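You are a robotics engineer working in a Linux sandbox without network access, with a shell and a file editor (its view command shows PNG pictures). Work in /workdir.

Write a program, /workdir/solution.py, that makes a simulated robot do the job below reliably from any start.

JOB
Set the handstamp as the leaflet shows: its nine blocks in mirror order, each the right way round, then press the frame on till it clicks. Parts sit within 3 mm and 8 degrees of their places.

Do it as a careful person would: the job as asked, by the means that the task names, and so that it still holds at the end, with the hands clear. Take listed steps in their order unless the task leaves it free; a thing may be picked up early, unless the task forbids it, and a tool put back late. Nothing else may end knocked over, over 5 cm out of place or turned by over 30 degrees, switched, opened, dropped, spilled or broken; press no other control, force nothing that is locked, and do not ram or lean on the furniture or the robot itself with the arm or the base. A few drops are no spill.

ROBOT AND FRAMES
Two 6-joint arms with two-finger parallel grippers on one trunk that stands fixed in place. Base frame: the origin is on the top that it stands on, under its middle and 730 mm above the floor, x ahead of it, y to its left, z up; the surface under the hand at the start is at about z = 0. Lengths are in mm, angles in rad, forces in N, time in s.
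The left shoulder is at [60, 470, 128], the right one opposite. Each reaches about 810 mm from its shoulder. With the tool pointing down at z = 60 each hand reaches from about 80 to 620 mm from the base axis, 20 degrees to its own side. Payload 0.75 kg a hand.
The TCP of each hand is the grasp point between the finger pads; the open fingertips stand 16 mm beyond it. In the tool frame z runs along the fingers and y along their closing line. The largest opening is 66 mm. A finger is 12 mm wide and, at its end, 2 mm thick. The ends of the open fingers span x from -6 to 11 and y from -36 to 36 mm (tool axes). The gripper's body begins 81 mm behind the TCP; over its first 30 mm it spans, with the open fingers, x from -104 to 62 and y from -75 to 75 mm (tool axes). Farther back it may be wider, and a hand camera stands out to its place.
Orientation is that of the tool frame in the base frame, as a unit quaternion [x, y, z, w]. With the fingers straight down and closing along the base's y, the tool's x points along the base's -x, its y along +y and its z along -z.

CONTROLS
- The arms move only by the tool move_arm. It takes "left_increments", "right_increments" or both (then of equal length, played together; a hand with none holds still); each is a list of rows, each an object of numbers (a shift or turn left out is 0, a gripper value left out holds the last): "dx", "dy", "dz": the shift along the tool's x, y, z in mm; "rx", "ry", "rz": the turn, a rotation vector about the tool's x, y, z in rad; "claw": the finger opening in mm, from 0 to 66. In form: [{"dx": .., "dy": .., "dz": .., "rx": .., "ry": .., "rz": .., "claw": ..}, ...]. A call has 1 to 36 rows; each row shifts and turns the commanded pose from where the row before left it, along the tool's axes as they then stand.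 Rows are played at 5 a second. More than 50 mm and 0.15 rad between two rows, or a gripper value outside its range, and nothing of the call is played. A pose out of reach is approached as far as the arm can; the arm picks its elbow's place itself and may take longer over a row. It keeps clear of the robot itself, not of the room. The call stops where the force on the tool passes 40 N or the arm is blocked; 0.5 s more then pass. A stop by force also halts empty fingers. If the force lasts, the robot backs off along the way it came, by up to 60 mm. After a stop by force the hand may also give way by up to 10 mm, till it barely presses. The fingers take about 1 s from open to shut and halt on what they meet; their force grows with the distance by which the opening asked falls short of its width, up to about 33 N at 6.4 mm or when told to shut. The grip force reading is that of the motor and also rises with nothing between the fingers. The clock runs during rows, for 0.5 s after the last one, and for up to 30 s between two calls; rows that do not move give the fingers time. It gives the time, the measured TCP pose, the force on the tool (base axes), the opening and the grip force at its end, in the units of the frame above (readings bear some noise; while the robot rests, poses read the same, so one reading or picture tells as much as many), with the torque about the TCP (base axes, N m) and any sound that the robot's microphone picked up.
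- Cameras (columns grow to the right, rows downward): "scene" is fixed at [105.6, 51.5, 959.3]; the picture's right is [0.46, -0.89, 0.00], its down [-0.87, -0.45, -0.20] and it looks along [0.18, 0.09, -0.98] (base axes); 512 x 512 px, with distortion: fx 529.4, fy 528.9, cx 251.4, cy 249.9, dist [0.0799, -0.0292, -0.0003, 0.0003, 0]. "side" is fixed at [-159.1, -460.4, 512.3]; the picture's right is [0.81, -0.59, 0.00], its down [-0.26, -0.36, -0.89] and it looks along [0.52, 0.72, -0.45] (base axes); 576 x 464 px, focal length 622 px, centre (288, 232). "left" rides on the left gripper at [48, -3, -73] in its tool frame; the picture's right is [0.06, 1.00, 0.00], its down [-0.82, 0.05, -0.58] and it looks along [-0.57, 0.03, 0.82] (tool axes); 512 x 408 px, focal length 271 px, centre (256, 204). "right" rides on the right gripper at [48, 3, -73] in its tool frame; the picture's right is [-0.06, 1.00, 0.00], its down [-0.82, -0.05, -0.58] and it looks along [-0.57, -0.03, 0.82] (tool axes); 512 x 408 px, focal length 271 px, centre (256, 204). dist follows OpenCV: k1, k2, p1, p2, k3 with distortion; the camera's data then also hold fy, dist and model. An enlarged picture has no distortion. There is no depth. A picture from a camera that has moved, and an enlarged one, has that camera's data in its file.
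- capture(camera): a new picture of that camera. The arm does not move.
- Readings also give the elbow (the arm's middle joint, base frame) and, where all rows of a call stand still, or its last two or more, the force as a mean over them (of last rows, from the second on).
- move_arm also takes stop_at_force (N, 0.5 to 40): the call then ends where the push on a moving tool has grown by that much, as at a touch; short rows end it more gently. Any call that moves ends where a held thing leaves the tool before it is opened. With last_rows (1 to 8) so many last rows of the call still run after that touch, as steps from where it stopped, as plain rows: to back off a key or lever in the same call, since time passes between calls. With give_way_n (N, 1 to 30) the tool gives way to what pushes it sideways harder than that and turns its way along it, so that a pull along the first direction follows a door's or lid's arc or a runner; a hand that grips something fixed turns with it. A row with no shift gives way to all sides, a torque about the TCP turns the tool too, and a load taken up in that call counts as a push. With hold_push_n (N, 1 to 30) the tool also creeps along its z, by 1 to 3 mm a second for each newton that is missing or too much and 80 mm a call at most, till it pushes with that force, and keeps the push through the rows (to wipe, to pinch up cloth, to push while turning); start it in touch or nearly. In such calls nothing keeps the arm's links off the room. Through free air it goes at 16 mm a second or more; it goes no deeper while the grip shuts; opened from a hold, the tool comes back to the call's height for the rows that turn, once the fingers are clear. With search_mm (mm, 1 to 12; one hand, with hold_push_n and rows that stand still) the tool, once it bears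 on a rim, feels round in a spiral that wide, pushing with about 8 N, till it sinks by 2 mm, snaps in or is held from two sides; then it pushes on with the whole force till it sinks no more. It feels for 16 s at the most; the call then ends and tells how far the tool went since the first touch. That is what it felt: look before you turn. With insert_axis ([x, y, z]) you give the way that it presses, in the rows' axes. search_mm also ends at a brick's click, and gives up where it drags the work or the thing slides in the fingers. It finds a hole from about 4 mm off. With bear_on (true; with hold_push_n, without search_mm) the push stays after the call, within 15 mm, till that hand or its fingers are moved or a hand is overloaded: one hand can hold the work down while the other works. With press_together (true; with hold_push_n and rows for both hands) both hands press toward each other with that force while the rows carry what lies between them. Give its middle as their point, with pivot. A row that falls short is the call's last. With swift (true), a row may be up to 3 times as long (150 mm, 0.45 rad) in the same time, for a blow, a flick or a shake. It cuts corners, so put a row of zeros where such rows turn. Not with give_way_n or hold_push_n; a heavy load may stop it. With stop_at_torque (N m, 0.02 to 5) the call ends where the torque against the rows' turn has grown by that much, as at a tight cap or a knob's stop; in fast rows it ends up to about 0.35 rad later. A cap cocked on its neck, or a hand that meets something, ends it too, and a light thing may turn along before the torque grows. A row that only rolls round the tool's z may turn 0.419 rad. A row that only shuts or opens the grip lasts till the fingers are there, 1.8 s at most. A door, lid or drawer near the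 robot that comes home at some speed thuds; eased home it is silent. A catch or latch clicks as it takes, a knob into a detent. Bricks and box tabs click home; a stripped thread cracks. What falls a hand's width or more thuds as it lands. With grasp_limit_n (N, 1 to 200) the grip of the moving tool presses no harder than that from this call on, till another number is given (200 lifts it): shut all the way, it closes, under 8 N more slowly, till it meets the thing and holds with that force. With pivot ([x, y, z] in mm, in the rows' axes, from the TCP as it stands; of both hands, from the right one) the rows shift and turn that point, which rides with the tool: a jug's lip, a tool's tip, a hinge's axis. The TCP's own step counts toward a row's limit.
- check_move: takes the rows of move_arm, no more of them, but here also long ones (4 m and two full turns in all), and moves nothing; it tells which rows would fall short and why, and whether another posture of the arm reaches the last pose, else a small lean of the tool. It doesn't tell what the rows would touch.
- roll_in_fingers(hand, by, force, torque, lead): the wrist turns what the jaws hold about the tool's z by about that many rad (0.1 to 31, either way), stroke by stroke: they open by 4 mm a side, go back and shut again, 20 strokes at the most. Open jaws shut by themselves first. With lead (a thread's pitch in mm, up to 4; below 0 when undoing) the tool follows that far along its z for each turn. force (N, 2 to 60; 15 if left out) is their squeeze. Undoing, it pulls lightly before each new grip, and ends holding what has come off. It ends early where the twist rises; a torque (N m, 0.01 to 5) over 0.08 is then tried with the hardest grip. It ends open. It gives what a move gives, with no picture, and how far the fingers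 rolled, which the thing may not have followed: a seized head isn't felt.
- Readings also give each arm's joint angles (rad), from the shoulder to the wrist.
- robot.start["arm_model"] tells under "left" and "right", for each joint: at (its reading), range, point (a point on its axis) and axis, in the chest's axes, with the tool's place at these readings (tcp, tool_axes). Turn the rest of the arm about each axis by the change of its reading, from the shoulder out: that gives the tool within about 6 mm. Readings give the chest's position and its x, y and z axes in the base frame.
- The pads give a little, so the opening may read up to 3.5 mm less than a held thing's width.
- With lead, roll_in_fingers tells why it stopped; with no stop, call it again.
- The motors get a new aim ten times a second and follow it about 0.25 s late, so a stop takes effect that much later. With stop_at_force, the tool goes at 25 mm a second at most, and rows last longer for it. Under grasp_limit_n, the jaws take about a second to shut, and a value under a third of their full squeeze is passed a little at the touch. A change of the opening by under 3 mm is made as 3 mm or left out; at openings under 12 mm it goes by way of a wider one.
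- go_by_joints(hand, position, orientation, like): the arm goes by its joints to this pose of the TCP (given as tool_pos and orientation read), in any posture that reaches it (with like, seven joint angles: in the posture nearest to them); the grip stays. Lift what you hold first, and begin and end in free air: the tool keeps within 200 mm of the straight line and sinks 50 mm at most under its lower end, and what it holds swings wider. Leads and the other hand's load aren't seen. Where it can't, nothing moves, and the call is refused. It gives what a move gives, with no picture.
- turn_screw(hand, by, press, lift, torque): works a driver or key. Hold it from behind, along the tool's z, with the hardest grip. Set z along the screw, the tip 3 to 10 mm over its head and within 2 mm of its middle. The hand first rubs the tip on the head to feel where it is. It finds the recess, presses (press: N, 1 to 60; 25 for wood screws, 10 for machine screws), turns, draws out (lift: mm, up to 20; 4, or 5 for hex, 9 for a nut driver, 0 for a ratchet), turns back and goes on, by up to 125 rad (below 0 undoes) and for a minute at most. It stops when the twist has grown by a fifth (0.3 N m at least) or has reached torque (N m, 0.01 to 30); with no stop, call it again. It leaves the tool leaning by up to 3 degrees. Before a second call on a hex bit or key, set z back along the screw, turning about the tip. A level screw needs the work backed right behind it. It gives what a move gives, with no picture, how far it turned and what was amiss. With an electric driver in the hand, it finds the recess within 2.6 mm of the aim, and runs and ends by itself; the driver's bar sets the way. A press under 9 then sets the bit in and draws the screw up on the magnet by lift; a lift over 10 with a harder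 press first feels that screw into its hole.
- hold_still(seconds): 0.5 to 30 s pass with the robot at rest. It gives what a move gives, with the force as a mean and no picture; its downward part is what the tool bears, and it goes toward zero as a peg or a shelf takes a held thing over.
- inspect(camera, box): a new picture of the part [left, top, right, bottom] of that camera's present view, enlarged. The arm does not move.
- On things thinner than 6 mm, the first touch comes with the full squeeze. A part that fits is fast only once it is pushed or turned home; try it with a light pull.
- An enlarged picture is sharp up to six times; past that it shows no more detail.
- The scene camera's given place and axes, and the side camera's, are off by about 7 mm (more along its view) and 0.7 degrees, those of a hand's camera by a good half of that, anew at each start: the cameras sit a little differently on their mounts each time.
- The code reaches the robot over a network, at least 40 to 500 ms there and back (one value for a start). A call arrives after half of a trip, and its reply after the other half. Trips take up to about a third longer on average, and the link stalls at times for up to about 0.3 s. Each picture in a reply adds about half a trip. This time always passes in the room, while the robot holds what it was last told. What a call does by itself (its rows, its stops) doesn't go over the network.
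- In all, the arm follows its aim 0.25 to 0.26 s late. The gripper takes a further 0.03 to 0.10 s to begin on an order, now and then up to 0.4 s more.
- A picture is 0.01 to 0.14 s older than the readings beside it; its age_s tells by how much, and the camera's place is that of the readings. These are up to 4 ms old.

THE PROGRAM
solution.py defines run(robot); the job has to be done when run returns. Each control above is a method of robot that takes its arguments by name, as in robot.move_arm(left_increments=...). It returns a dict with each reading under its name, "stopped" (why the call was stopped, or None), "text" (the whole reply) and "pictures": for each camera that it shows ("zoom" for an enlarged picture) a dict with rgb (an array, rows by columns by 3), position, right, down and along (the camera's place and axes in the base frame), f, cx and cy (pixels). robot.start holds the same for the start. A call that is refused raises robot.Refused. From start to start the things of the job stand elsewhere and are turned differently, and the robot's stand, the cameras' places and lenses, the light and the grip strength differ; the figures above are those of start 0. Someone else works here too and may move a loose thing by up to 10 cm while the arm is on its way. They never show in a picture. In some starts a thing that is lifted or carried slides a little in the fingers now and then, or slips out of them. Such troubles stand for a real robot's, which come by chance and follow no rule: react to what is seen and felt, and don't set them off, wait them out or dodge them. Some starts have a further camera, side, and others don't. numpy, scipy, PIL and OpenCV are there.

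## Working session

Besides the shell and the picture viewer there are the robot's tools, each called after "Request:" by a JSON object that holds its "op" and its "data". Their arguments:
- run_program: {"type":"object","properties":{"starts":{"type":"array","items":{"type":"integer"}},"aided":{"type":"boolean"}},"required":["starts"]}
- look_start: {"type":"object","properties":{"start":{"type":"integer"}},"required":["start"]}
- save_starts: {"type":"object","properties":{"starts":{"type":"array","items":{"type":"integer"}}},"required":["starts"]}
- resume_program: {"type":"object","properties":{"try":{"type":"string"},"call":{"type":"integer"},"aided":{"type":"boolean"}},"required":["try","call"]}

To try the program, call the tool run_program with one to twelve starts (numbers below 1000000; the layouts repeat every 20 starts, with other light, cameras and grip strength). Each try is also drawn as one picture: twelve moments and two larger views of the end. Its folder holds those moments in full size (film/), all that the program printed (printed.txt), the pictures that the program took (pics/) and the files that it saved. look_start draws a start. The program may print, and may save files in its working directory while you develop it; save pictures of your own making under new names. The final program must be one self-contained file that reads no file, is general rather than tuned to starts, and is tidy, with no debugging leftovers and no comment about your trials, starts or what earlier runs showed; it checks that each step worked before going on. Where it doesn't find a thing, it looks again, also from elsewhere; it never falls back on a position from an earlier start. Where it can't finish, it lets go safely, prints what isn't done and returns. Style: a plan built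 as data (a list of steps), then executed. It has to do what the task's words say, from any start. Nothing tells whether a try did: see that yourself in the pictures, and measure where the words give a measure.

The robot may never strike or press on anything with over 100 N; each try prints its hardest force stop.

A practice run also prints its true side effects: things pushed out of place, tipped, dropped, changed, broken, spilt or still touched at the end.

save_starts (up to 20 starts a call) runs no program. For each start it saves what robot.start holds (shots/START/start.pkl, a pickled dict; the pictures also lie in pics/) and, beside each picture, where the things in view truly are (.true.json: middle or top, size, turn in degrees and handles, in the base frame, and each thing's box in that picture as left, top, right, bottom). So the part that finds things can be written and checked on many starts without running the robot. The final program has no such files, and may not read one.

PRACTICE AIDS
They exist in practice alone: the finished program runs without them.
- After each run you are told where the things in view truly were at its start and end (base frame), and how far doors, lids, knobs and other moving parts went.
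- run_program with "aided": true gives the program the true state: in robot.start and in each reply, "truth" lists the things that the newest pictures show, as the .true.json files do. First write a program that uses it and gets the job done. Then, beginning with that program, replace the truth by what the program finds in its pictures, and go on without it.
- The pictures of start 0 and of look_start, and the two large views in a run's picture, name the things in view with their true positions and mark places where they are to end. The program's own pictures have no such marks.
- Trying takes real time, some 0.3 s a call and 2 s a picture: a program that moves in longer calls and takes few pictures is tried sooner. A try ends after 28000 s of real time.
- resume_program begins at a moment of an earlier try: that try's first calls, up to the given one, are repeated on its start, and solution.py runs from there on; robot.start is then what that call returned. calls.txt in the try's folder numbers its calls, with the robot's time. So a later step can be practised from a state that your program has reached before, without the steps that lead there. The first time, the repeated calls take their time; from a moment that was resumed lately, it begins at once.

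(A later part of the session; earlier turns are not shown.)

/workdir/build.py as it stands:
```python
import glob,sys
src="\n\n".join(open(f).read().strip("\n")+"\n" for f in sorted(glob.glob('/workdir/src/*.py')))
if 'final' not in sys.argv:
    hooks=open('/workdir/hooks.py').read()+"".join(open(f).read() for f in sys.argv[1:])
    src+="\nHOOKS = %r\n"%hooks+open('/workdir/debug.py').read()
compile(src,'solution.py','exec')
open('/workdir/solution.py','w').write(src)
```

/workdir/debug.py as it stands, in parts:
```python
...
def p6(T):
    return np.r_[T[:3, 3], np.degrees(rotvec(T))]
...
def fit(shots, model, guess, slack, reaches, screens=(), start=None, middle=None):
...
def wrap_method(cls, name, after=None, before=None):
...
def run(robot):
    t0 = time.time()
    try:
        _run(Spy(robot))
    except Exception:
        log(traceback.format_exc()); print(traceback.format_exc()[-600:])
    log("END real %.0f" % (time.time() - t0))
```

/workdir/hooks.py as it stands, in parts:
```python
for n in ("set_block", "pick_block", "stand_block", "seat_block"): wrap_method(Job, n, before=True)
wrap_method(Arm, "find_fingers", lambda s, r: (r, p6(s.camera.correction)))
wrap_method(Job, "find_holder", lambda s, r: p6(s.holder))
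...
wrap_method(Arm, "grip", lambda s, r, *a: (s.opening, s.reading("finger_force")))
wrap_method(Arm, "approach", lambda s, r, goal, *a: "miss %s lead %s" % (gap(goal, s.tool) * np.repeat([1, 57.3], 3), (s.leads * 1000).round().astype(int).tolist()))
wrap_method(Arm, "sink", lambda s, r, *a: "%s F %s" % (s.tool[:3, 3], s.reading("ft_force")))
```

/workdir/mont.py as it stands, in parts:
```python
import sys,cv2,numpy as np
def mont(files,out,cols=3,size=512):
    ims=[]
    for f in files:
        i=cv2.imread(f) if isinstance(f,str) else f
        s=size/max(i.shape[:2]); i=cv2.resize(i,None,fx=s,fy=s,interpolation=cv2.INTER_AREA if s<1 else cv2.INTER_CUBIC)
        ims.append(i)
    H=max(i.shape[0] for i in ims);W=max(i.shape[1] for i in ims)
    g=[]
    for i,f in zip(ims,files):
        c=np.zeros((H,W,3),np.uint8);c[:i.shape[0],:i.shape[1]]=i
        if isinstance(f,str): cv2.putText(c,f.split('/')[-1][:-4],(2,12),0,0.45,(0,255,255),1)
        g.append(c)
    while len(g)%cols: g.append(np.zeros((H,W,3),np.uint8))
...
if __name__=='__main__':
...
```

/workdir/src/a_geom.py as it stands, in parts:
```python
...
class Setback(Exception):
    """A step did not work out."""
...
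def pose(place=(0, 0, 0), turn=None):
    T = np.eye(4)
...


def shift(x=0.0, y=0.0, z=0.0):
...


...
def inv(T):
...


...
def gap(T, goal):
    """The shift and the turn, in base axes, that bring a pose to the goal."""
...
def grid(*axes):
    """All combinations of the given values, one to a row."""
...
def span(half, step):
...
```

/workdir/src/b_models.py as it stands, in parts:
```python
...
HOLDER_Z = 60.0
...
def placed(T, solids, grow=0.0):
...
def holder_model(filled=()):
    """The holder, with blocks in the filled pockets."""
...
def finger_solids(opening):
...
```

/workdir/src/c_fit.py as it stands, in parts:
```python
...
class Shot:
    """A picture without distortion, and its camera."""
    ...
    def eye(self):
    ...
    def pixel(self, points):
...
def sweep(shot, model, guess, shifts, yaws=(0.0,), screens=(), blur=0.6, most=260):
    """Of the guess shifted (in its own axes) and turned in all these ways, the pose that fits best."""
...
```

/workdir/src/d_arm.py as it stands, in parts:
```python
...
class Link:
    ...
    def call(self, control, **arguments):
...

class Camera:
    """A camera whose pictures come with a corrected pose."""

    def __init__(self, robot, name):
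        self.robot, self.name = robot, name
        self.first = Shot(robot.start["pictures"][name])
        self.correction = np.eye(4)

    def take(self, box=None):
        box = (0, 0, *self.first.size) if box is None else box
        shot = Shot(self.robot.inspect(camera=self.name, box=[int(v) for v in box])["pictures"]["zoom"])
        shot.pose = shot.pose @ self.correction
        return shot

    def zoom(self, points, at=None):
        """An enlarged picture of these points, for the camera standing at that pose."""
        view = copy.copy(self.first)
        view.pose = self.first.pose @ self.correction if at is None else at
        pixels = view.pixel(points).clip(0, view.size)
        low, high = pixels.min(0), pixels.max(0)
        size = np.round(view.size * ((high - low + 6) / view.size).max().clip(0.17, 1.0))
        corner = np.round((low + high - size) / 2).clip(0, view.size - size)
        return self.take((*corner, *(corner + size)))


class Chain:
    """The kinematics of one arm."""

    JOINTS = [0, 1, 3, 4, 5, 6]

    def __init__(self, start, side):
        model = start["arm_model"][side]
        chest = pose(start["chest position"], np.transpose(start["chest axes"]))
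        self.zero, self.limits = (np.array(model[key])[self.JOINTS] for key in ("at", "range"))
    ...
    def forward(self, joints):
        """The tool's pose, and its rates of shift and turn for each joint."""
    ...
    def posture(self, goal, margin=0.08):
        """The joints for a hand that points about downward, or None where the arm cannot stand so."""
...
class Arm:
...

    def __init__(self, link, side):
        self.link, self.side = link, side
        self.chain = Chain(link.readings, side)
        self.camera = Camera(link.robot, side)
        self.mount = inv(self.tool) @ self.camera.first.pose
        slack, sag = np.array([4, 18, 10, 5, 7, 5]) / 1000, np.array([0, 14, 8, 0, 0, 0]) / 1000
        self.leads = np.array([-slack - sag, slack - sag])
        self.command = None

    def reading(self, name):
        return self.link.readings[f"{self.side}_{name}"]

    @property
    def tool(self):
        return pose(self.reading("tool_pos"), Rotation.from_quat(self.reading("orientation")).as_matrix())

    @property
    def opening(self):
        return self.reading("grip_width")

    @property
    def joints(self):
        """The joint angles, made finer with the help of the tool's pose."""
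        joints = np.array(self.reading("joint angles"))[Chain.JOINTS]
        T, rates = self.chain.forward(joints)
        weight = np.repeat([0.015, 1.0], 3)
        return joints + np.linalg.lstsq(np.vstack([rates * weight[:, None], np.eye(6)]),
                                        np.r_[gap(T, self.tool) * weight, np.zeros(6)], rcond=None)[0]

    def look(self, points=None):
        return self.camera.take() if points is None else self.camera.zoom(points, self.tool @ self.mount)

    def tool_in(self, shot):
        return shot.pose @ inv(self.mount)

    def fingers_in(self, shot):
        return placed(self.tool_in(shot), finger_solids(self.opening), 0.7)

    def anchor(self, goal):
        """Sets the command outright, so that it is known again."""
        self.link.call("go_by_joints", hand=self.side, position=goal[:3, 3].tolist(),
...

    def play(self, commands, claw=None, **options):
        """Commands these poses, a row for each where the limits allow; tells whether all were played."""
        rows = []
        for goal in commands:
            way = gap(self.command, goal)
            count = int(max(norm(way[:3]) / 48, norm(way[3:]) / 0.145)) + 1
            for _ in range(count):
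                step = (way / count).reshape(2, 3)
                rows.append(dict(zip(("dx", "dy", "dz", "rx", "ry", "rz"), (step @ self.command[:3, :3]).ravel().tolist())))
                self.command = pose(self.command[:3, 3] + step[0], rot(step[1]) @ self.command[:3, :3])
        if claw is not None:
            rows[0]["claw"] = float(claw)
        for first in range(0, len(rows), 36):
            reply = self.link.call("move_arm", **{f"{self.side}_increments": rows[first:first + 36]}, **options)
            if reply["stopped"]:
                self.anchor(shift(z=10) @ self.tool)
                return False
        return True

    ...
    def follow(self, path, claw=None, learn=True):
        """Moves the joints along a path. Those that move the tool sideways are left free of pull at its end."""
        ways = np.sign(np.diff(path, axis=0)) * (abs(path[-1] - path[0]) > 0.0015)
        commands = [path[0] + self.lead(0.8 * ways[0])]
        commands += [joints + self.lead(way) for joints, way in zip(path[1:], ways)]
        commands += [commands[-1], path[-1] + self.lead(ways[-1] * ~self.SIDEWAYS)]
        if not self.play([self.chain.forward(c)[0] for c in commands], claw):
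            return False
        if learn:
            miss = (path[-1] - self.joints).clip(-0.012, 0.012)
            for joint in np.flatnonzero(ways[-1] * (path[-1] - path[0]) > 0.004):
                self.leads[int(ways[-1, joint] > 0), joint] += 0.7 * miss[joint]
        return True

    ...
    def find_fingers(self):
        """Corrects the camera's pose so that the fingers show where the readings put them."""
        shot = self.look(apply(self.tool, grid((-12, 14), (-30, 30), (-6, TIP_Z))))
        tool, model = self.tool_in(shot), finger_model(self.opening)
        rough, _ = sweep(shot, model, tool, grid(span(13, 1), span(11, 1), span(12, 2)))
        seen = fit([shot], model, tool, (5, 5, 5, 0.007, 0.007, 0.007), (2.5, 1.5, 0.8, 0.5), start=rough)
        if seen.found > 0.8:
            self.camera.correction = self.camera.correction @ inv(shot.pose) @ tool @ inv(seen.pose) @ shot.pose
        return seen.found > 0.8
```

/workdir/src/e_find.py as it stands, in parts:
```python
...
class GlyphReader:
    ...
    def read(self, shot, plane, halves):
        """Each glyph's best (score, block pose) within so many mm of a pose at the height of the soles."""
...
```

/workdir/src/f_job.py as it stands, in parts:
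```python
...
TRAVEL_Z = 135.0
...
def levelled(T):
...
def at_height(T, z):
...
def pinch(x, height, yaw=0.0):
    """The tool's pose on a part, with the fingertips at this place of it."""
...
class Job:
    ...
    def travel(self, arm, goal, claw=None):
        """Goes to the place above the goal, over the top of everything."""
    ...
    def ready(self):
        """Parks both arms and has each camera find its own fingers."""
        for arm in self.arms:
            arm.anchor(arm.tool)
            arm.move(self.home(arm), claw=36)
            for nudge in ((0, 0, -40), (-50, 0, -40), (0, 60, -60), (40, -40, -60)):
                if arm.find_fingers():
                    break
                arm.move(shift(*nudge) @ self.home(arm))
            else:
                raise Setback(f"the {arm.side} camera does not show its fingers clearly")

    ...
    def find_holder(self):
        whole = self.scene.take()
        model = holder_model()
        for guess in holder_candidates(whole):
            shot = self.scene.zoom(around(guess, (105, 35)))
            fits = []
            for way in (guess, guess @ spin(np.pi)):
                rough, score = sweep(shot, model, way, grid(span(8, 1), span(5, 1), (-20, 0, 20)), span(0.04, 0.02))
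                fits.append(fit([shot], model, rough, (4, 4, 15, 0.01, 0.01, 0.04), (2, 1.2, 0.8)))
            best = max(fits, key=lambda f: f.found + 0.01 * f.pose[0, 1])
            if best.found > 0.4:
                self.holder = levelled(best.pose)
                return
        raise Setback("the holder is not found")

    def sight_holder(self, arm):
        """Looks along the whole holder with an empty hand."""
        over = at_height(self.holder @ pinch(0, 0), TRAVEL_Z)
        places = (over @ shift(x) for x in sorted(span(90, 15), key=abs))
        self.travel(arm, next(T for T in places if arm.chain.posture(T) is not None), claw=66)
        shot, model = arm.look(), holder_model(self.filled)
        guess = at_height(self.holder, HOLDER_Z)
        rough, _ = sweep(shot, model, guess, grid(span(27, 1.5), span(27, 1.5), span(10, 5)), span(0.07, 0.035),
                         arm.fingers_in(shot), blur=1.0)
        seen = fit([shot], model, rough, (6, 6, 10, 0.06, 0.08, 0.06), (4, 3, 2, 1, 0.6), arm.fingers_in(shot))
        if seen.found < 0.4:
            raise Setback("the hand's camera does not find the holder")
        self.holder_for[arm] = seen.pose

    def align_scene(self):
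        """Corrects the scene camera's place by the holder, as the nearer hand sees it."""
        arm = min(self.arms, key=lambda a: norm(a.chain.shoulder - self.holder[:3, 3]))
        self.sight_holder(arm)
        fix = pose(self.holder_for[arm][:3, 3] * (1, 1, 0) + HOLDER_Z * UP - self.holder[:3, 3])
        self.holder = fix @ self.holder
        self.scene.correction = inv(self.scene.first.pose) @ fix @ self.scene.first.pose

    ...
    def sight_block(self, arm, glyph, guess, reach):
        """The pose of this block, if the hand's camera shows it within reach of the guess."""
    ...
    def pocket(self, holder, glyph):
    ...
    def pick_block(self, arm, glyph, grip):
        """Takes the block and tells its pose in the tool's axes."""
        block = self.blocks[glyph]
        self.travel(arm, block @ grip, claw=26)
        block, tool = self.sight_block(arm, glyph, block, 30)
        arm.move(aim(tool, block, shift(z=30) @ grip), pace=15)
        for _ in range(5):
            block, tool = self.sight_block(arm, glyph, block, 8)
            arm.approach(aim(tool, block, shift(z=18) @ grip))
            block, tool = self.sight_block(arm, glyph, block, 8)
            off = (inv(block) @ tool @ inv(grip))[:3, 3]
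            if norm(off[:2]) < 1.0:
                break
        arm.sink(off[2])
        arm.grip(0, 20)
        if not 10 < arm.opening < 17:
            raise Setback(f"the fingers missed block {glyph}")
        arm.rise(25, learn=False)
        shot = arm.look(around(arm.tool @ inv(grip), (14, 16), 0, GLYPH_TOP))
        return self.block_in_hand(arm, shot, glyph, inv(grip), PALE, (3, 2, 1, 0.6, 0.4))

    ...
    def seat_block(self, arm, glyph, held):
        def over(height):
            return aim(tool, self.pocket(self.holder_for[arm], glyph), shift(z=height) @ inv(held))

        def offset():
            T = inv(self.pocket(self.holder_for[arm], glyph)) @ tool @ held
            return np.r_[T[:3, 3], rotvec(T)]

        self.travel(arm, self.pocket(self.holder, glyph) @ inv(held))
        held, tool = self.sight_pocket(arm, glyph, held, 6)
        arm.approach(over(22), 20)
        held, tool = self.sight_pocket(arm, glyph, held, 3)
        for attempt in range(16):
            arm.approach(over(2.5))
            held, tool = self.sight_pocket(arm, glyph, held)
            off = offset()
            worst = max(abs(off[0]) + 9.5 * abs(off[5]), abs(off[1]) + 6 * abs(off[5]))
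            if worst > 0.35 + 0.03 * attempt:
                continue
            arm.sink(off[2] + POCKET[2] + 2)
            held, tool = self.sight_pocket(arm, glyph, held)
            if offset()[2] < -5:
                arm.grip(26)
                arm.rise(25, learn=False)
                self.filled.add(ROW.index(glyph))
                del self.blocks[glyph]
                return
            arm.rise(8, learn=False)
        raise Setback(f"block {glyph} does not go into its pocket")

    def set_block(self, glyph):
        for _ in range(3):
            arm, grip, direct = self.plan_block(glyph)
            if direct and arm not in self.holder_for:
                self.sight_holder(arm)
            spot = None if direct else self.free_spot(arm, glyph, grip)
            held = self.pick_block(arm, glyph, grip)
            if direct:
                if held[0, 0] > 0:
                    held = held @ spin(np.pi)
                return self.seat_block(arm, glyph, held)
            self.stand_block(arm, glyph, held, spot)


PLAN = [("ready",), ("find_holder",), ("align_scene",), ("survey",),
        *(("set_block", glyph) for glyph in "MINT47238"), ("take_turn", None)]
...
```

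View /workdir/v/a.png

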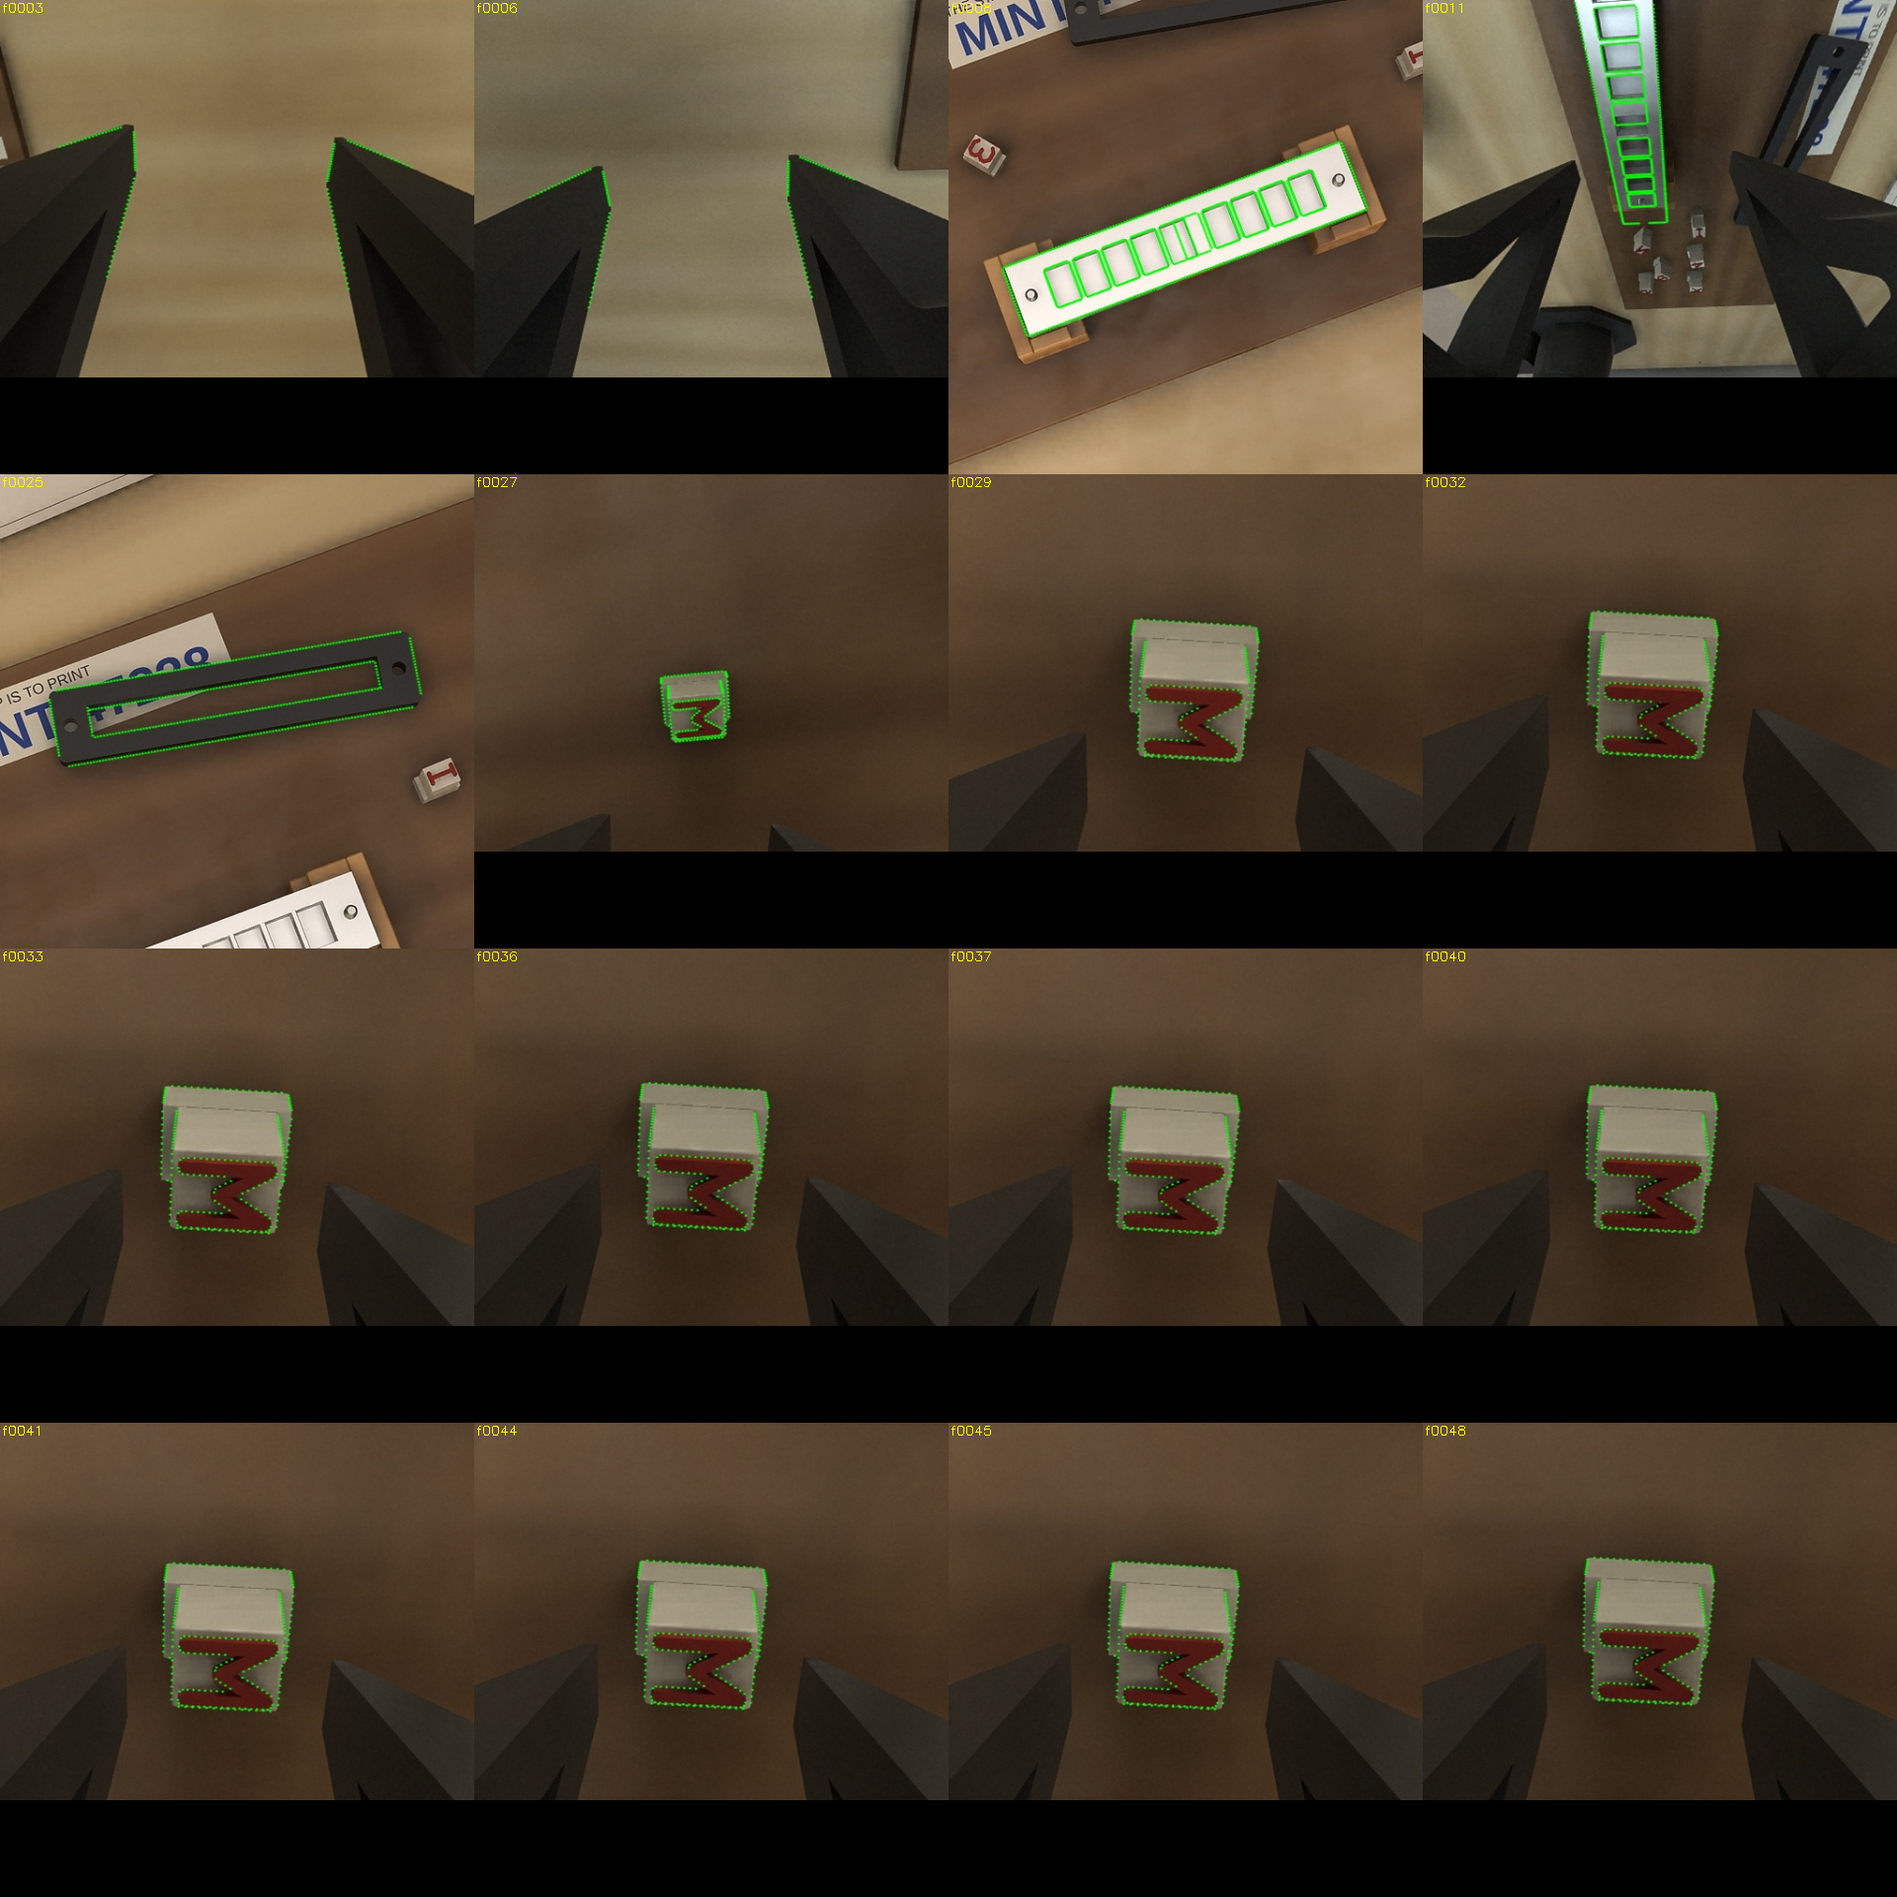

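```bash
cd /workdir && python3 - <<'E'
s=open('src/d_arm.py').read()
s=s.replace('''        self.mount = inv(self.tool) @ self.camera.first.pose
''','''        self.given_mount = inv(self.tool) @ self.camera.first.pose
''')
s=s.replace('''    @property
    def opening(self):''','''    @property
    def mount(self):
        return self.given_mount @ self.camera.correction

    @property
    def opening(self):''')
open('src/d_arm.py','w').write(s)
s=open('src/f_job.py').read()
a=s.index('    def sight_holder');b=s.index('    def align_scene')
s=s[:a]+'''    def sight_holder(self, arm):
        """Looks at the holder from across it, where both ends show, and then turns to look along it."""
        model, holder, search = holder_model(self.filled), at_height(self.holder, HOLDER_Z), 27
        for yaw in (np.pi / 2, np.pi / 4, 0):
            places = (at_height(self.holder @ pinch(x, 0, yaw), TRAVEL_Z) for x in sorted(span(90, 15), key=abs))
            self.travel(arm, next(T for T in places if arm.chain.posture(T) is not None), claw=66)
            shot = arm.look()
            rough, _ = sweep(shot, model, holder, grid(span(search, 1.5), span(search, 1.5), span(search / 3, search / 6)),
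                             span(0.07, 0.035), arm.fingers_in(shot), blur=1.0)
            seen = fit([shot], model, rough, (6, 6, 10, 0.06, 0.08, 0.06), (4, 3, 2, 1, 0.6), arm.fingers_in(shot))
            if seen.found < 0.4:
                raise Setback("the hand's camera does not find the holder")
            holder, search = seen.pose, 6
        self.holder_for[arm] = holder

'''+s[b:]
s=s.replace('''        for _ in range(5):
            block, tool = self.sight_block(arm, glyph, block, 8)
''','''        block, tool = self.sight_block(arm, glyph, block, 8)
        for _ in range(5):
''')
open('src/f_job.py','w').write(s)
E
python3 build.py
```

```text
(no output)
```

Request:
{"op": "run_program", "data": {"starts": [3]}}

```text
start 3: the program ran to its end; ended at 55 s after 30 calls; force stops 0; side effects: none; picture: runs/010_start3/film.png
truly, at the start (base frame, mm): letter m block middle [299.0, 168.0, 23.0], turned -3.0 degrees; letter i block middle [270.0, -160.0, 23.0], turned -178.0 degrees; letter n block middle [209.0, -184.0, 23.0], turned 138.0 degrees; letter t block middle [221.0, 188.0, 23.0], turned -104.0 degrees; figure four block middle [270.0, -215.0, 23.0], turned -79.0 degrees; figure seven block middle [205.0, 140.0, 23.0], turned -84.0 degrees; figure two block middle [280.0, 266.0, 23.0], turned -67.0 degrees; figure three block middle [302.0, 70.0, 23.0], turned -51.0 degrees; figure eight block middle [228.0, -240.0, 23.0], turned -133.0 degrees; retaining frame middle [344.0, -84.0, 15.0], turned -101.0 degrees; letter k block middle [270.0, -270.0, 23.0], turned -96.0 degrees; type holder middle [220.0, -10.0, 40.0], turned -90.0 degrees; type board middle [280.0, -10.0, 27.0], turned -90.0 degrees;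 handstamp leaflet middle [560.0, 5.0, 133.0], turned -87.0 degrees; figure six block middle [205.0, -270.0, 23.0], turned -83.0 degrees; letter a block middle [205.0, 250.0, 23.0], turned -76.0 degrees
truly, at the end (base frame, mm): letter m block middle [299.0, 168.0, 23.0], turned -3.0 degrees; letter i block middle [270.0, -160.0, 23.0], turned -178.0 degrees; letter n block middle [209.0, -184.0, 23.0], turned 138.0 degrees; letter t block middle [221.0, 188.0, 23.0], turned -104.0 degrees; figure four block middle [270.0, -215.0, 23.0], turned -79.0 degrees; figure seven block middle [205.0, 140.0, 23.0], turned -84.0 degrees; figure two block middle [280.0, 266.0, 23.0], turned -67.0 degrees; figure three block middle [302.0, 70.0, 23.0], turned -51.0 degrees; figure eight block middle [228.0, -240.0, 23.0], turned -133.0 degrees; retaining frame middle [344.0, -84.0, 15.0], turned -101.0 degrees; type holder middle [220.0, -10.0, 40.0], turned -90.0 degrees; type board middle [280.0, -10.0, 27.0], turned -90.0 degrees; letter a block middle [205.0, 250.0, 23.0], turned -76.0 degrees; figure six block middle [205.0, -270.0, 23.0], turned -83.0 degrees; letter k block middle [270.0, -270.0, 23.0], turned -96.0 degrees; handstamp leaflet middle [560.0, 5.0, 133.0], turned -87.0 degrees
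 File "solution.py", line 1202, in run
    _run(Spy(robot))
    ~~~~^^^^^^^^^^^^
  File "solution.py", line 1143, in run
    getattr(job, step)(*arguments)
    ~~~~~~~~~~~~~~~~~~^^^^^^^^^^^^
  File "solution.py", line 1189, in f
    r = inner(self, *a, **k)
  File "solution.py", line 1126, in set_block
    self.sight_holder(arm)
    ~~~~~~~~~~~~~~~~~^^^^^
  File "solution.py", line 1189, in f
    r = inner(self, *a, **k)
  File "solution.py", line 935, in sight_holder
    raise Setback("the hand's camera does not find the holder")
<run_path>.Setback: the hand's camera does not find the holder
```

```bash
cd /workdir && cut -c1-250 runs/010_start3/log.txt | head -9; python3 mont.py v/a.png 3 420 $(ls runs/010_start3/f0*.jpg | tail -n +4)
```

```text
   6.4 c3   find_fingers (np.True_, array([ 0.06, -2.17, -6.24, -0.51,  0.05, -0.19])) _fingers:1.00/0.00/114
  13.0 c6   find_fingers (np.True_, array([  3.44,  -6.01, -12.7 ,  -0.29,  -0.21,   0.16])) _fingers:1.00/0.00/114
  13.0 c8   find_holder [226.65 -13.87  60.74  -0.    -0.   -90.64] d_holder:0.85/0.00/716 d_holder:0.91/0.00/766
  30.9 c14   sight_holder right [211.57   3.16  64.24   1.71   2.42 -90.45] t_holder:0.80/0.00/663 t_holder:0.81/0.00/521 t_holder:0.80/0.00/501
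  41.5 c28   survey ({'A': [200.0, 260.0, -76.0], '2': [275.0, 275.0, -71.0], 'T': [215.0, 199.0, -106.0], '7': [199.0, 151.0, -86.0], 'M': [292.0, 178.0, -6.0], '3': [294.0, 81.0, -51.0], '8': [218.0, -225.0, 44.0], '4': [259.0, -200.0, -81.0], 'N':
  41.5 c28 > set_block M
  54.3 c30 SETBACK sight_holder the hand's camera does not find the holder t_holder:0.27/0.00/220
  54.3 c30 Traceback (most recent call last):
  File "solution.py", line 1202, in run
```

View /workdir/v/a.png

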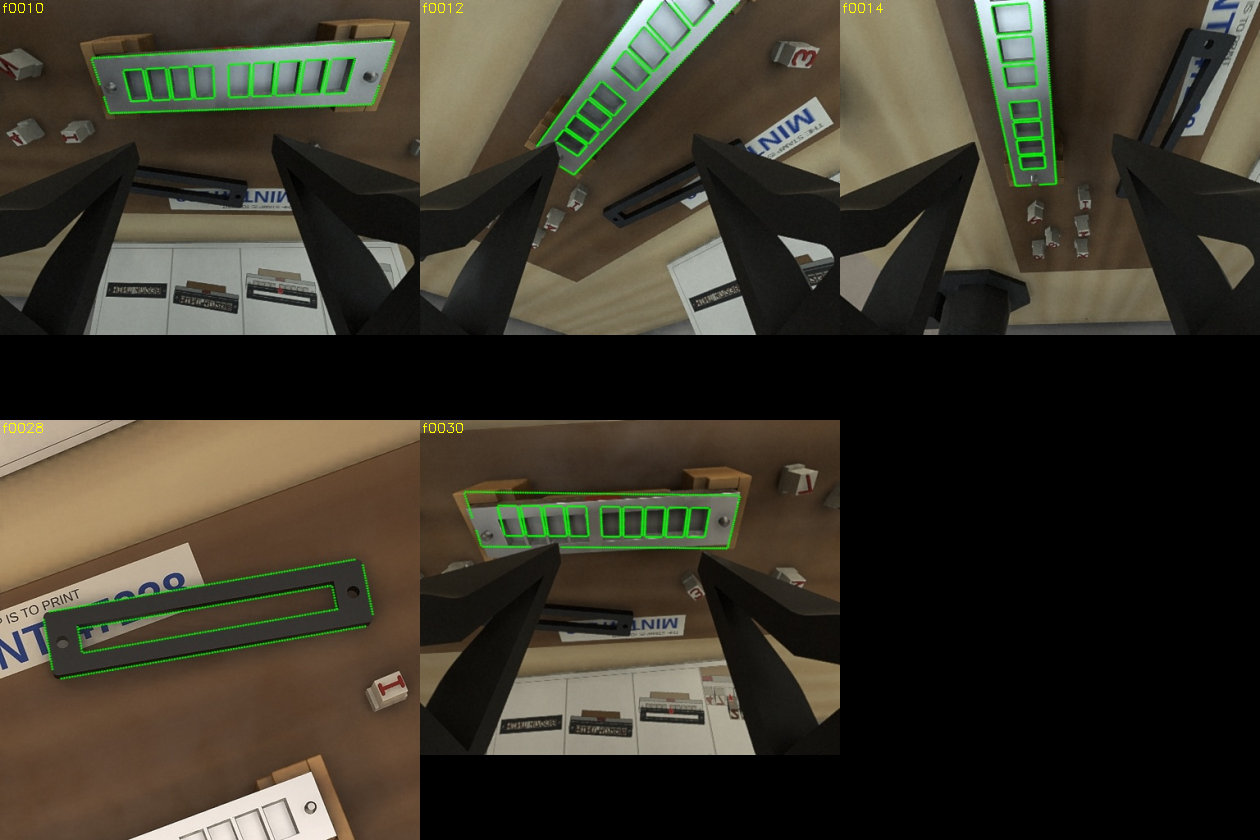

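```bash
cd /workdir && python3 - <<'E'
s=open('src/d_arm.py').read()
a=s.index('class Camera:');b=s.index('class Chain:')
s=s[:a]+'''class Camera:
    def __init__(self, robot, name):
        self.robot, self.name = robot, name
        self.first = Shot(robot.start["pictures"][name])

    def take(self, points=None, at=None):
        """A picture of the whole view, or an enlarged one of these points for the camera at that pose."""
        view = copy.copy(self.first)
        view.pose = view.pose if at is None else at
        pixels = np.array([(0, 0), view.size]) if points is None else view.pixel(points).clip(0, view.size)
        low, high = pixels.min(0), pixels.max(0)
        size = np.round(view.size * ((high - low + 6) / view.size).max().clip(0.17, 1.0))
        corner = np.round((low + high - size) / 2).clip(0, view.size - size)
        box = [int(v) for v in (*corner, *(corner + size))]
        return Shot(self.robot.inspect(camera=self.name, box=box)["pictures"]["zoom"])


'''+s[b:]
a=s.index('    def __init__(self, link, side):');b=s.index('    def play(')
s=s[:a]+'''    def __init__(self, link, side):
        self.link, self.side = link, side
        self.camera = Camera(link.robot, side)
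        # The given kinematics and camera mount go with the readings; the others are corrected from pictures.
        self.given, self.chain = Chain(link.readings, side), Chain(link.readings, side)
        self.given_mount = self.mount = inv(self.tool_as_read) @ self.camera.first.pose
        slack, sag = np.array([4, 18, 10, 5, 7, 5]) / 1000, np.array([0, 14, 8, 0, 0, 0]) / 1000
        self.leads = np.array([-slack - sag, slack - sag])
        self.command = None

    def reading(self, name):
        return self.link.readings[f"{self.side}_{name}"]

    @property
    def opening(self):
        return self.reading("grip_width")

    @property
    def tool_as_read(self):
        return pose(self.reading("tool_pos"), Rotation.from_quat(self.reading("orientation")).as_matrix())

    @property
    def joints(self):
        """The joint angles, made finer with the help of the tool's pose."""
        joints = np.array(self.reading("joint angles"))[Chain.JOINTS]
        T, rates = self.given.forward(joints)
        weight = np.repeat([0.015, 1.0], 3)
        return joints + np.linalg.lstsq(np.vstack([rates * weight[:, None], np.eye(6)]),
                                        np.r_[gap(T, self.tool_as_read) * weight, np.zeros(6)], rcond=None)[0]

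    @property
    def tool(self):
        return self.chain.forward(self.joints)[0]

    def look(self, points=None):
        shot = self.camera.take(points, self.tool @ self.mount)
        correction = self.tool @ inv(self.given.forward(self.joints)[0])
        shot.pose = correction @ shot.pose @ inv(self.given_mount) @ self.mount
        return shot

    def tool_in(self, shot):
        return shot.pose @ inv(self.mount)

    def fingers_in(self, shot):
        return placed(self.tool_in(shot), finger_solids(self.opening), 0.7)

    def true_up(self, seen, known):
        """Corrects the joints' zeros by a thing of known pose; gives the pose at which it shows then."""
        tool, rates = self.chain.forward(self.joints)
        doubt, spread = np.array([12, 12, 1.5, 0.012, 0.012, 0.01]), np.array([8, 8, 12, 35, 35, 90]) / 1000
        self.chain.zero -= np.linalg.lstsq(
            np.vstack([rates / doubt[:, None], np.diag(1 / spread)]),
            np.r_[gap(tool, known @ inv(seen) @ tool) / doubt, np.zeros(6)], rcond=None)[0]
        return self.tool @ inv(tool) @ seen

    def anchor(self, lift=0.0):
        """Sets the command outright, so that it is known again."""
        self.command = shift(z=lift) @ self.tool_as_read
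        self.link.call("go_by_joints", hand=self.side, position=self.command[:3, 3].tolist(),
                       orientation=Rotation.from_matrix(self.command[:3, :3]).as_quat().tolist())

'''+s[b:]
s=s.replace("self.anchor(shift(z=10) @ self.tool)","self.anchor(10)")
s=s.replace("self.play([self.chain.forward(c)[0] for c in commands], claw)","self.play([self.given.forward(c)[0] for c in commands], claw)")
s=s.replace("self.camera.correction = self.camera.correction @ inv(shot.pose) @ tool @ inv(seen.pose) @ shot.pose","self.mount = inv(seen.pose) @ shot.pose")
s=s.replace("span(13, 1), span(11, 1), span(12, 2)","span(14, 1), span(12, 1), span(14, 2)")
open('src/d_arm.py','w').write(s)
s=open('src/f_job.py').read()
s=s.replace("arm.anchor(arm.tool)","arm.anchor()").replace("self.scene.zoom(","self.scene.take(")
s=s.replace("self.holder = levelled(best.pose)","self.holder = at_height(levelled(best.pose), HOLDER_Z)")
a=s.index('    def sight_holder');b=s.index('    @property\n    def board')
s=s[:a]+'''    def sight_holder(self, arm):
        """Looks at the holder from across it, where both ends show, and then turns to look along it."""
        model, holder = holder_model(self.filled), self.holder
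        shifts, yaws = grid(span(40, 2), span(40, 2), (-10, 0, 10)), span(0.24, 0.04)
        for yaw in (np.pi / 2, np.pi / 4, 0):
            places = (at_height(holder @ pinch(x, 0, yaw), TRAVEL_Z) for x in sorted(span(90, 15), key=abs))
            self.travel(arm, next(T for T in places if arm.chain.posture(T) is not None), claw=66)
            shot = arm.look()
            rough, _ = sweep(shot, model, holder, shifts, yaws, arm.fingers_in(shot), blur=1.2, most=160)
            seen = fit([shot], model, rough, (6, 6, 10, 0.06, 0.08, 0.06), (4, 3, 2, 1, 0.6), arm.fingers_in(shot))
            if seen.found < 0.4:
                raise Setback("the hand's camera does not find the holder")
            holder = arm.true_up(seen.pose, self.holder)
            shifts, yaws = grid(span(6, 1), span(6, 1), span(3, 3)), span(0.03, 0.03)
        self.holder_for[arm] = holder

    def true_arms(self):
        for arm in self.arms[::-1]:
            self.sight_holder(arm)

'''+s[b:]
s=s.replace('''            if direct and arm not in self.holder_for:
                self.sight_holder(arm)
''','')
s=s.replace('("find_holder",), ("align_scene",), ("survey",),','("find_holder",), ("survey",), ("true_arms",),')
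s=s.replace("self.travel(arm, self.pocket(self.holder, glyph) @ inv(held))","self.travel(arm, self.pocket(self.holder_for[arm], glyph) @ inv(held))")
open('src/f_job.py','w').write(s)
s=open('hooks.py').read()
s=s.replace("p6(s.camera.correction)","p6(inv(s.given_mount) @ s.mount)")
s+='''wrap_method(Arm, "true_up", lambda s, r, seen, known: "%s -> %s d %s" % (p6(inv(known) @ seen), p6(inv(known) @ r), np.degrees(s.given.zero - s.chain.zero)))\n'''
s=s.replace('"miss %s lead %s" % (gap(goal, s.tool) * np.repeat([1, 57.3], 3), (s.leads * 1000).round().astype(int).tolist())','"miss %s" % (gap(goal, s.tool) * np.repeat([1, 57.3], 3))')
open('hooks.py','w').write(s)
s=open('debug.py').read()
s=s.replace("print(traceback.format_exc()[-600:])","print(traceback.format_exc()[-150:])")
open('debug.py','w').write(s)
E
python3 build.py
```

```text
(no output)
```

Request:
{"op": "run_program", "data": {"starts": [3]}}

```text
start 3: the program ran to its end; ended at 150 s after 75 calls; force stops 0; side effects: stamp m is still touched; picture: runs/011_start3/film.png
truly, at the start (base frame, mm): letter m block middle [299.0, 168.0, 23.0], turned -3.0 degrees; letter i block middle [270.0, -160.0, 23.0], turned -178.0 degrees; letter n block middle [209.0, -184.0, 23.0], turned 138.0 degrees; letter t block middle [221.0, 188.0, 23.0], turned -104.0 degrees; figure four block middle [270.0, -215.0, 23.0], turned -79.0 degrees; figure seven block middle [205.0, 140.0, 23.0], turned -84.0 degrees; figure two block middle [280.0, 266.0, 23.0], turned -67.0 degrees; figure three block middle [302.0, 70.0, 23.0], turned -51.0 degrees; figure eight block middle [228.0, -240.0, 23.0], turned -133.0 degrees; retaining frame middle [344.0, -84.0, 15.0], turned -101.0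 degrees; letter k block middle [270.0, -270.0, 23.0], turned -96.0 degrees; type holder middle [220.0, -10.0, 40.0], turned -90.0 degrees; type board middle [280.0, -10.0, 27.0], turned -90.0 degrees; handstamp leaflet middle [560.0, 5.0, 133.0], turned -87.0 degrees; figure six block middle [205.0, -270.0, 23.0], turned -83.0 degrees; letter a block middle [205.0, 250.0, 23.0], turned -76.0 degrees
truly, at the end (base frame, mm): letter m block middle [310.0, -11.0, 44.0], turned -90.0 degrees; letter i block middle [270.0, -160.0, 23.0], turned -178.0 degrees; letter n block middle [209.0, -184.0, 23.0], turned 138.0 degrees; letter t block middle [221.0, 188.0, 23.0], turned -104.0 degrees; figure four block middle [270.0, -215.0, 23.0], turned -79.0 degrees; figure seven block middle [205.0, 140.0, 23.0], turned -84.0 degrees; figure two block middle [280.0, 266.0, 23.0], turned -67.0 degrees; figure three block middle [302.0, 70.0, 23.0], turned -52.0 degrees; figure eight block middle [228.0, -240.0, 23.0], turned -133.0 degrees; retaining frame middle [344.0, -84.0, 15.0], turned -101.0 degrees; type board middle [280.0, -10.0, 27.0], turned -90.0 degrees; type holder middle [220.0, -10.0, 40.0], turned -90.0 degrees; handstamp leaflet middle [560.0, 5.0, 133.0], turned -87.0 degrees; letter k block middle [270.0, -270.0, 23.0], turned -96.0 degrees; figure six block middle [205.0, -270.0, 23.0], turned -83.0 degrees; letter a block middle [205.0, 250.0, 23.0], turned -76.0 degrees
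", line 997, in block_in_hand
    raise Setback(f"block {glyph} is not held as it should be")
<run_path>.Setback: block M is not held as it should be
```

```bash
cd /workdir && cut -c1-230 runs/011_start3/log.txt | grep -v survey | head -36; python3 mont.py v/a.png 4 380 $(ls runs/011_start3/f0*.jpg | tail -n 8)
```

```text
   6.4 c3   find_fingers (np.True_, array([ 0.06, -2.17, -6.24, -0.51,  0.05, -0.19])) _fingers:1.00/0.00/114
  13.0 c6   find_fingers (np.True_, array([  3.43,  -6.01, -12.69,  -0.29,  -0.21,   0.16])) _fingers:1.00/0.00/114
  13.0 c8   find_holder [226.65 -13.87  60.    -0.    -0.   -90.64] d_holder:0.85/0.00/716 d_holder:0.91/0.00/766
  28.1 c22   true_up [-16.31 -15.14  -0.17   6.47   3.83  -0.02] -> [  0.78 -37.38   0.6    1.01   0.47   0.15] d [-0.44  0.08  0.19  3.96  4.78 -0.95] t_holder:0.62/0.00/512
  33.7 c24   true_up [  2.64 -36.75  -0.23  -4.8   -0.58  -0.16] -> [  0.29 -14.82   0.7   -0.38  -0.04   0.06] d [-0.6   0.11  0.13 -0.25  3.15 -0.54] t_holder:0.81/0.00/613
  37.5 c26   true_up [ -0.07 -14.96   1.69  -2.85  -0.69   0.05] -> [-3.   -2.44  0.45 -0.29 -0.12  0.04] d [-0.64  0.22  0.23 -2.52  1.61 -0.25] t_holder:0.74/0.00/545
  37.5 c26   sight_holder right [224.25 -10.85  60.45  -0.32   0.14 -90.6 ] 
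  54.3 c30   true_up [  2.46 -10.59  -0.57   1.72  -1.05   6.7 ] -> [ -3.75 -16.03  -0.13   0.28  -0.25   0.07] d [-0.13  0.   -0.    0.94  1.34 -6.79] t_holder:0.74/0.00/614
  59.6 c32   true_up [ -4.35 -15.48  -0.38  -1.94  -0.27   0.17] -> [-5.29 -6.68  0.07 -0.14 -0.09 -0.  ] d [-0.19  0.   -0.07 -0.84  1.02 -6.85] t_holder:0.69/0.00/507
  65.2 c35   true_up [-5.36 -6.33  0.49  1.07 -0.14  0.05] -> [-5.78 -9.52  0.01  0.21 -0.07  0.  ] d [-0.28  0.06 -0.06 -0.04  1.3  -7.05] t_holder:0.76/0.00/518
  65.2 c35   sight_holder left [217.2   -7.99  60.01   0.11  -0.22 -90.64] 
  65.2 c35 > set_block M
  65.2 c35 > pick_block left M
  70.2 c37   sight_block left M 30 [293.92 168.73  13.15  -0.12   0.55  -3.22] tip [ 13.17  -7.46 107.92   0.05  -0.98  -2.6 ] ht_block:0.96/0.94/183
  73.5 c39   sight_block left M 8 [294.99 169.57  11.6   -0.41   0.18  -3.29] tip [ 0.3  -1.92 42.44  0.16  0.53 -0.04] ht_block:1.00/1.00/200
  78.2 c41   approach miss [-0.13 -0.26 -1.1  -0.04 -0.1   0.17] 
  78.2 c42   sight_block left M 8 [295.17 170.08  11.65  -0.31   0.11  -3.21] tip [-0.44 -0.65 29.   -0.13 -0.02  0.04] ht_block:0.99/1.00/198
  80.9 c43   sink 16.998410687136055 [298.21 169.86  40.61] F [0.5, -0.7, 2.2] 
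  83.1 c44   grip 0 20 (13.9, 16.4) 
  85.7 c46   pick_block left M held [ 0.8  -0.01  0.14  0.02 -0.33  0.12] _in_hand:0.91/1.00/119
  85.7 c46 > stand_block left M
 101.0 c51   approach miss [-0.45 -0.34 -0.61  0.18  0.01 -0.03] 
 102.2 c52   sink 4 [306.4   -7.07  48.63] F [0.9, -2.2, 1.8] 
 103.4 c53   sink 4 [306.79  -7.82  45.52] F [1.1, -1.1, 1.7] 
 104.5 c54   sink 4 [306.7   -7.56  41.63] F [-0.3, -0.2, 1.5] 
 105.7 c55   sink 4 [306.9   -7.76  38.12] F [0.1, -1.9, 4.6] 
 106.9 c56   sink 4 [307.3   -8.57  38.09] F [0.9, -0.7, 12.2] 
 108.7 c57   grip 26 (25.9, 0.1) 
 111.3 c58 > pick_block right M
 129.4 c63   sight_block right M 30 [315.86 -12.54  11.82   1.5   -1.29 -90.79] tip [ -8.34  -5.87 107.31  -1.84   0.     0.03] ht_block:0.89/0.89/178
 132.7 c65   sight_block right M 8 [313.94 -13.48  10.62   1.13  -1.49 -90.6 ] tip [-1.01  1.14 42.03  0.11  0.22 -0.16] ht_block:0.97/1.00/184
 137.4 c67   approach miss [-1.37  1.1  -0.33  0.04  0.08 -0.09] 
 137.4 c68   sight_block right M 8 [313.74 -13.46  10.27   1.03  -1.32 -90.77] tip [-1.14 -0.99 30.1   0.13  0.    0.08] ht_block:0.92/1.00/183
 142.2 c70   approach miss [-0.86 -0.77 -3.14  0.    0.1   0.09] 
 142.2 c71   sight_block right M 8 [313.56 -13.62  10.54   0.99  -1.33 -90.78] tip [ 0.56 -0.38 26.77 -0.07  0.07  0.13] ht_block:0.91/1.00/178
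 144.7 c72   sink 14.769942670716592 [312.54 -15.57  46.98] F [1.6, 3.1, 2.4] 
```

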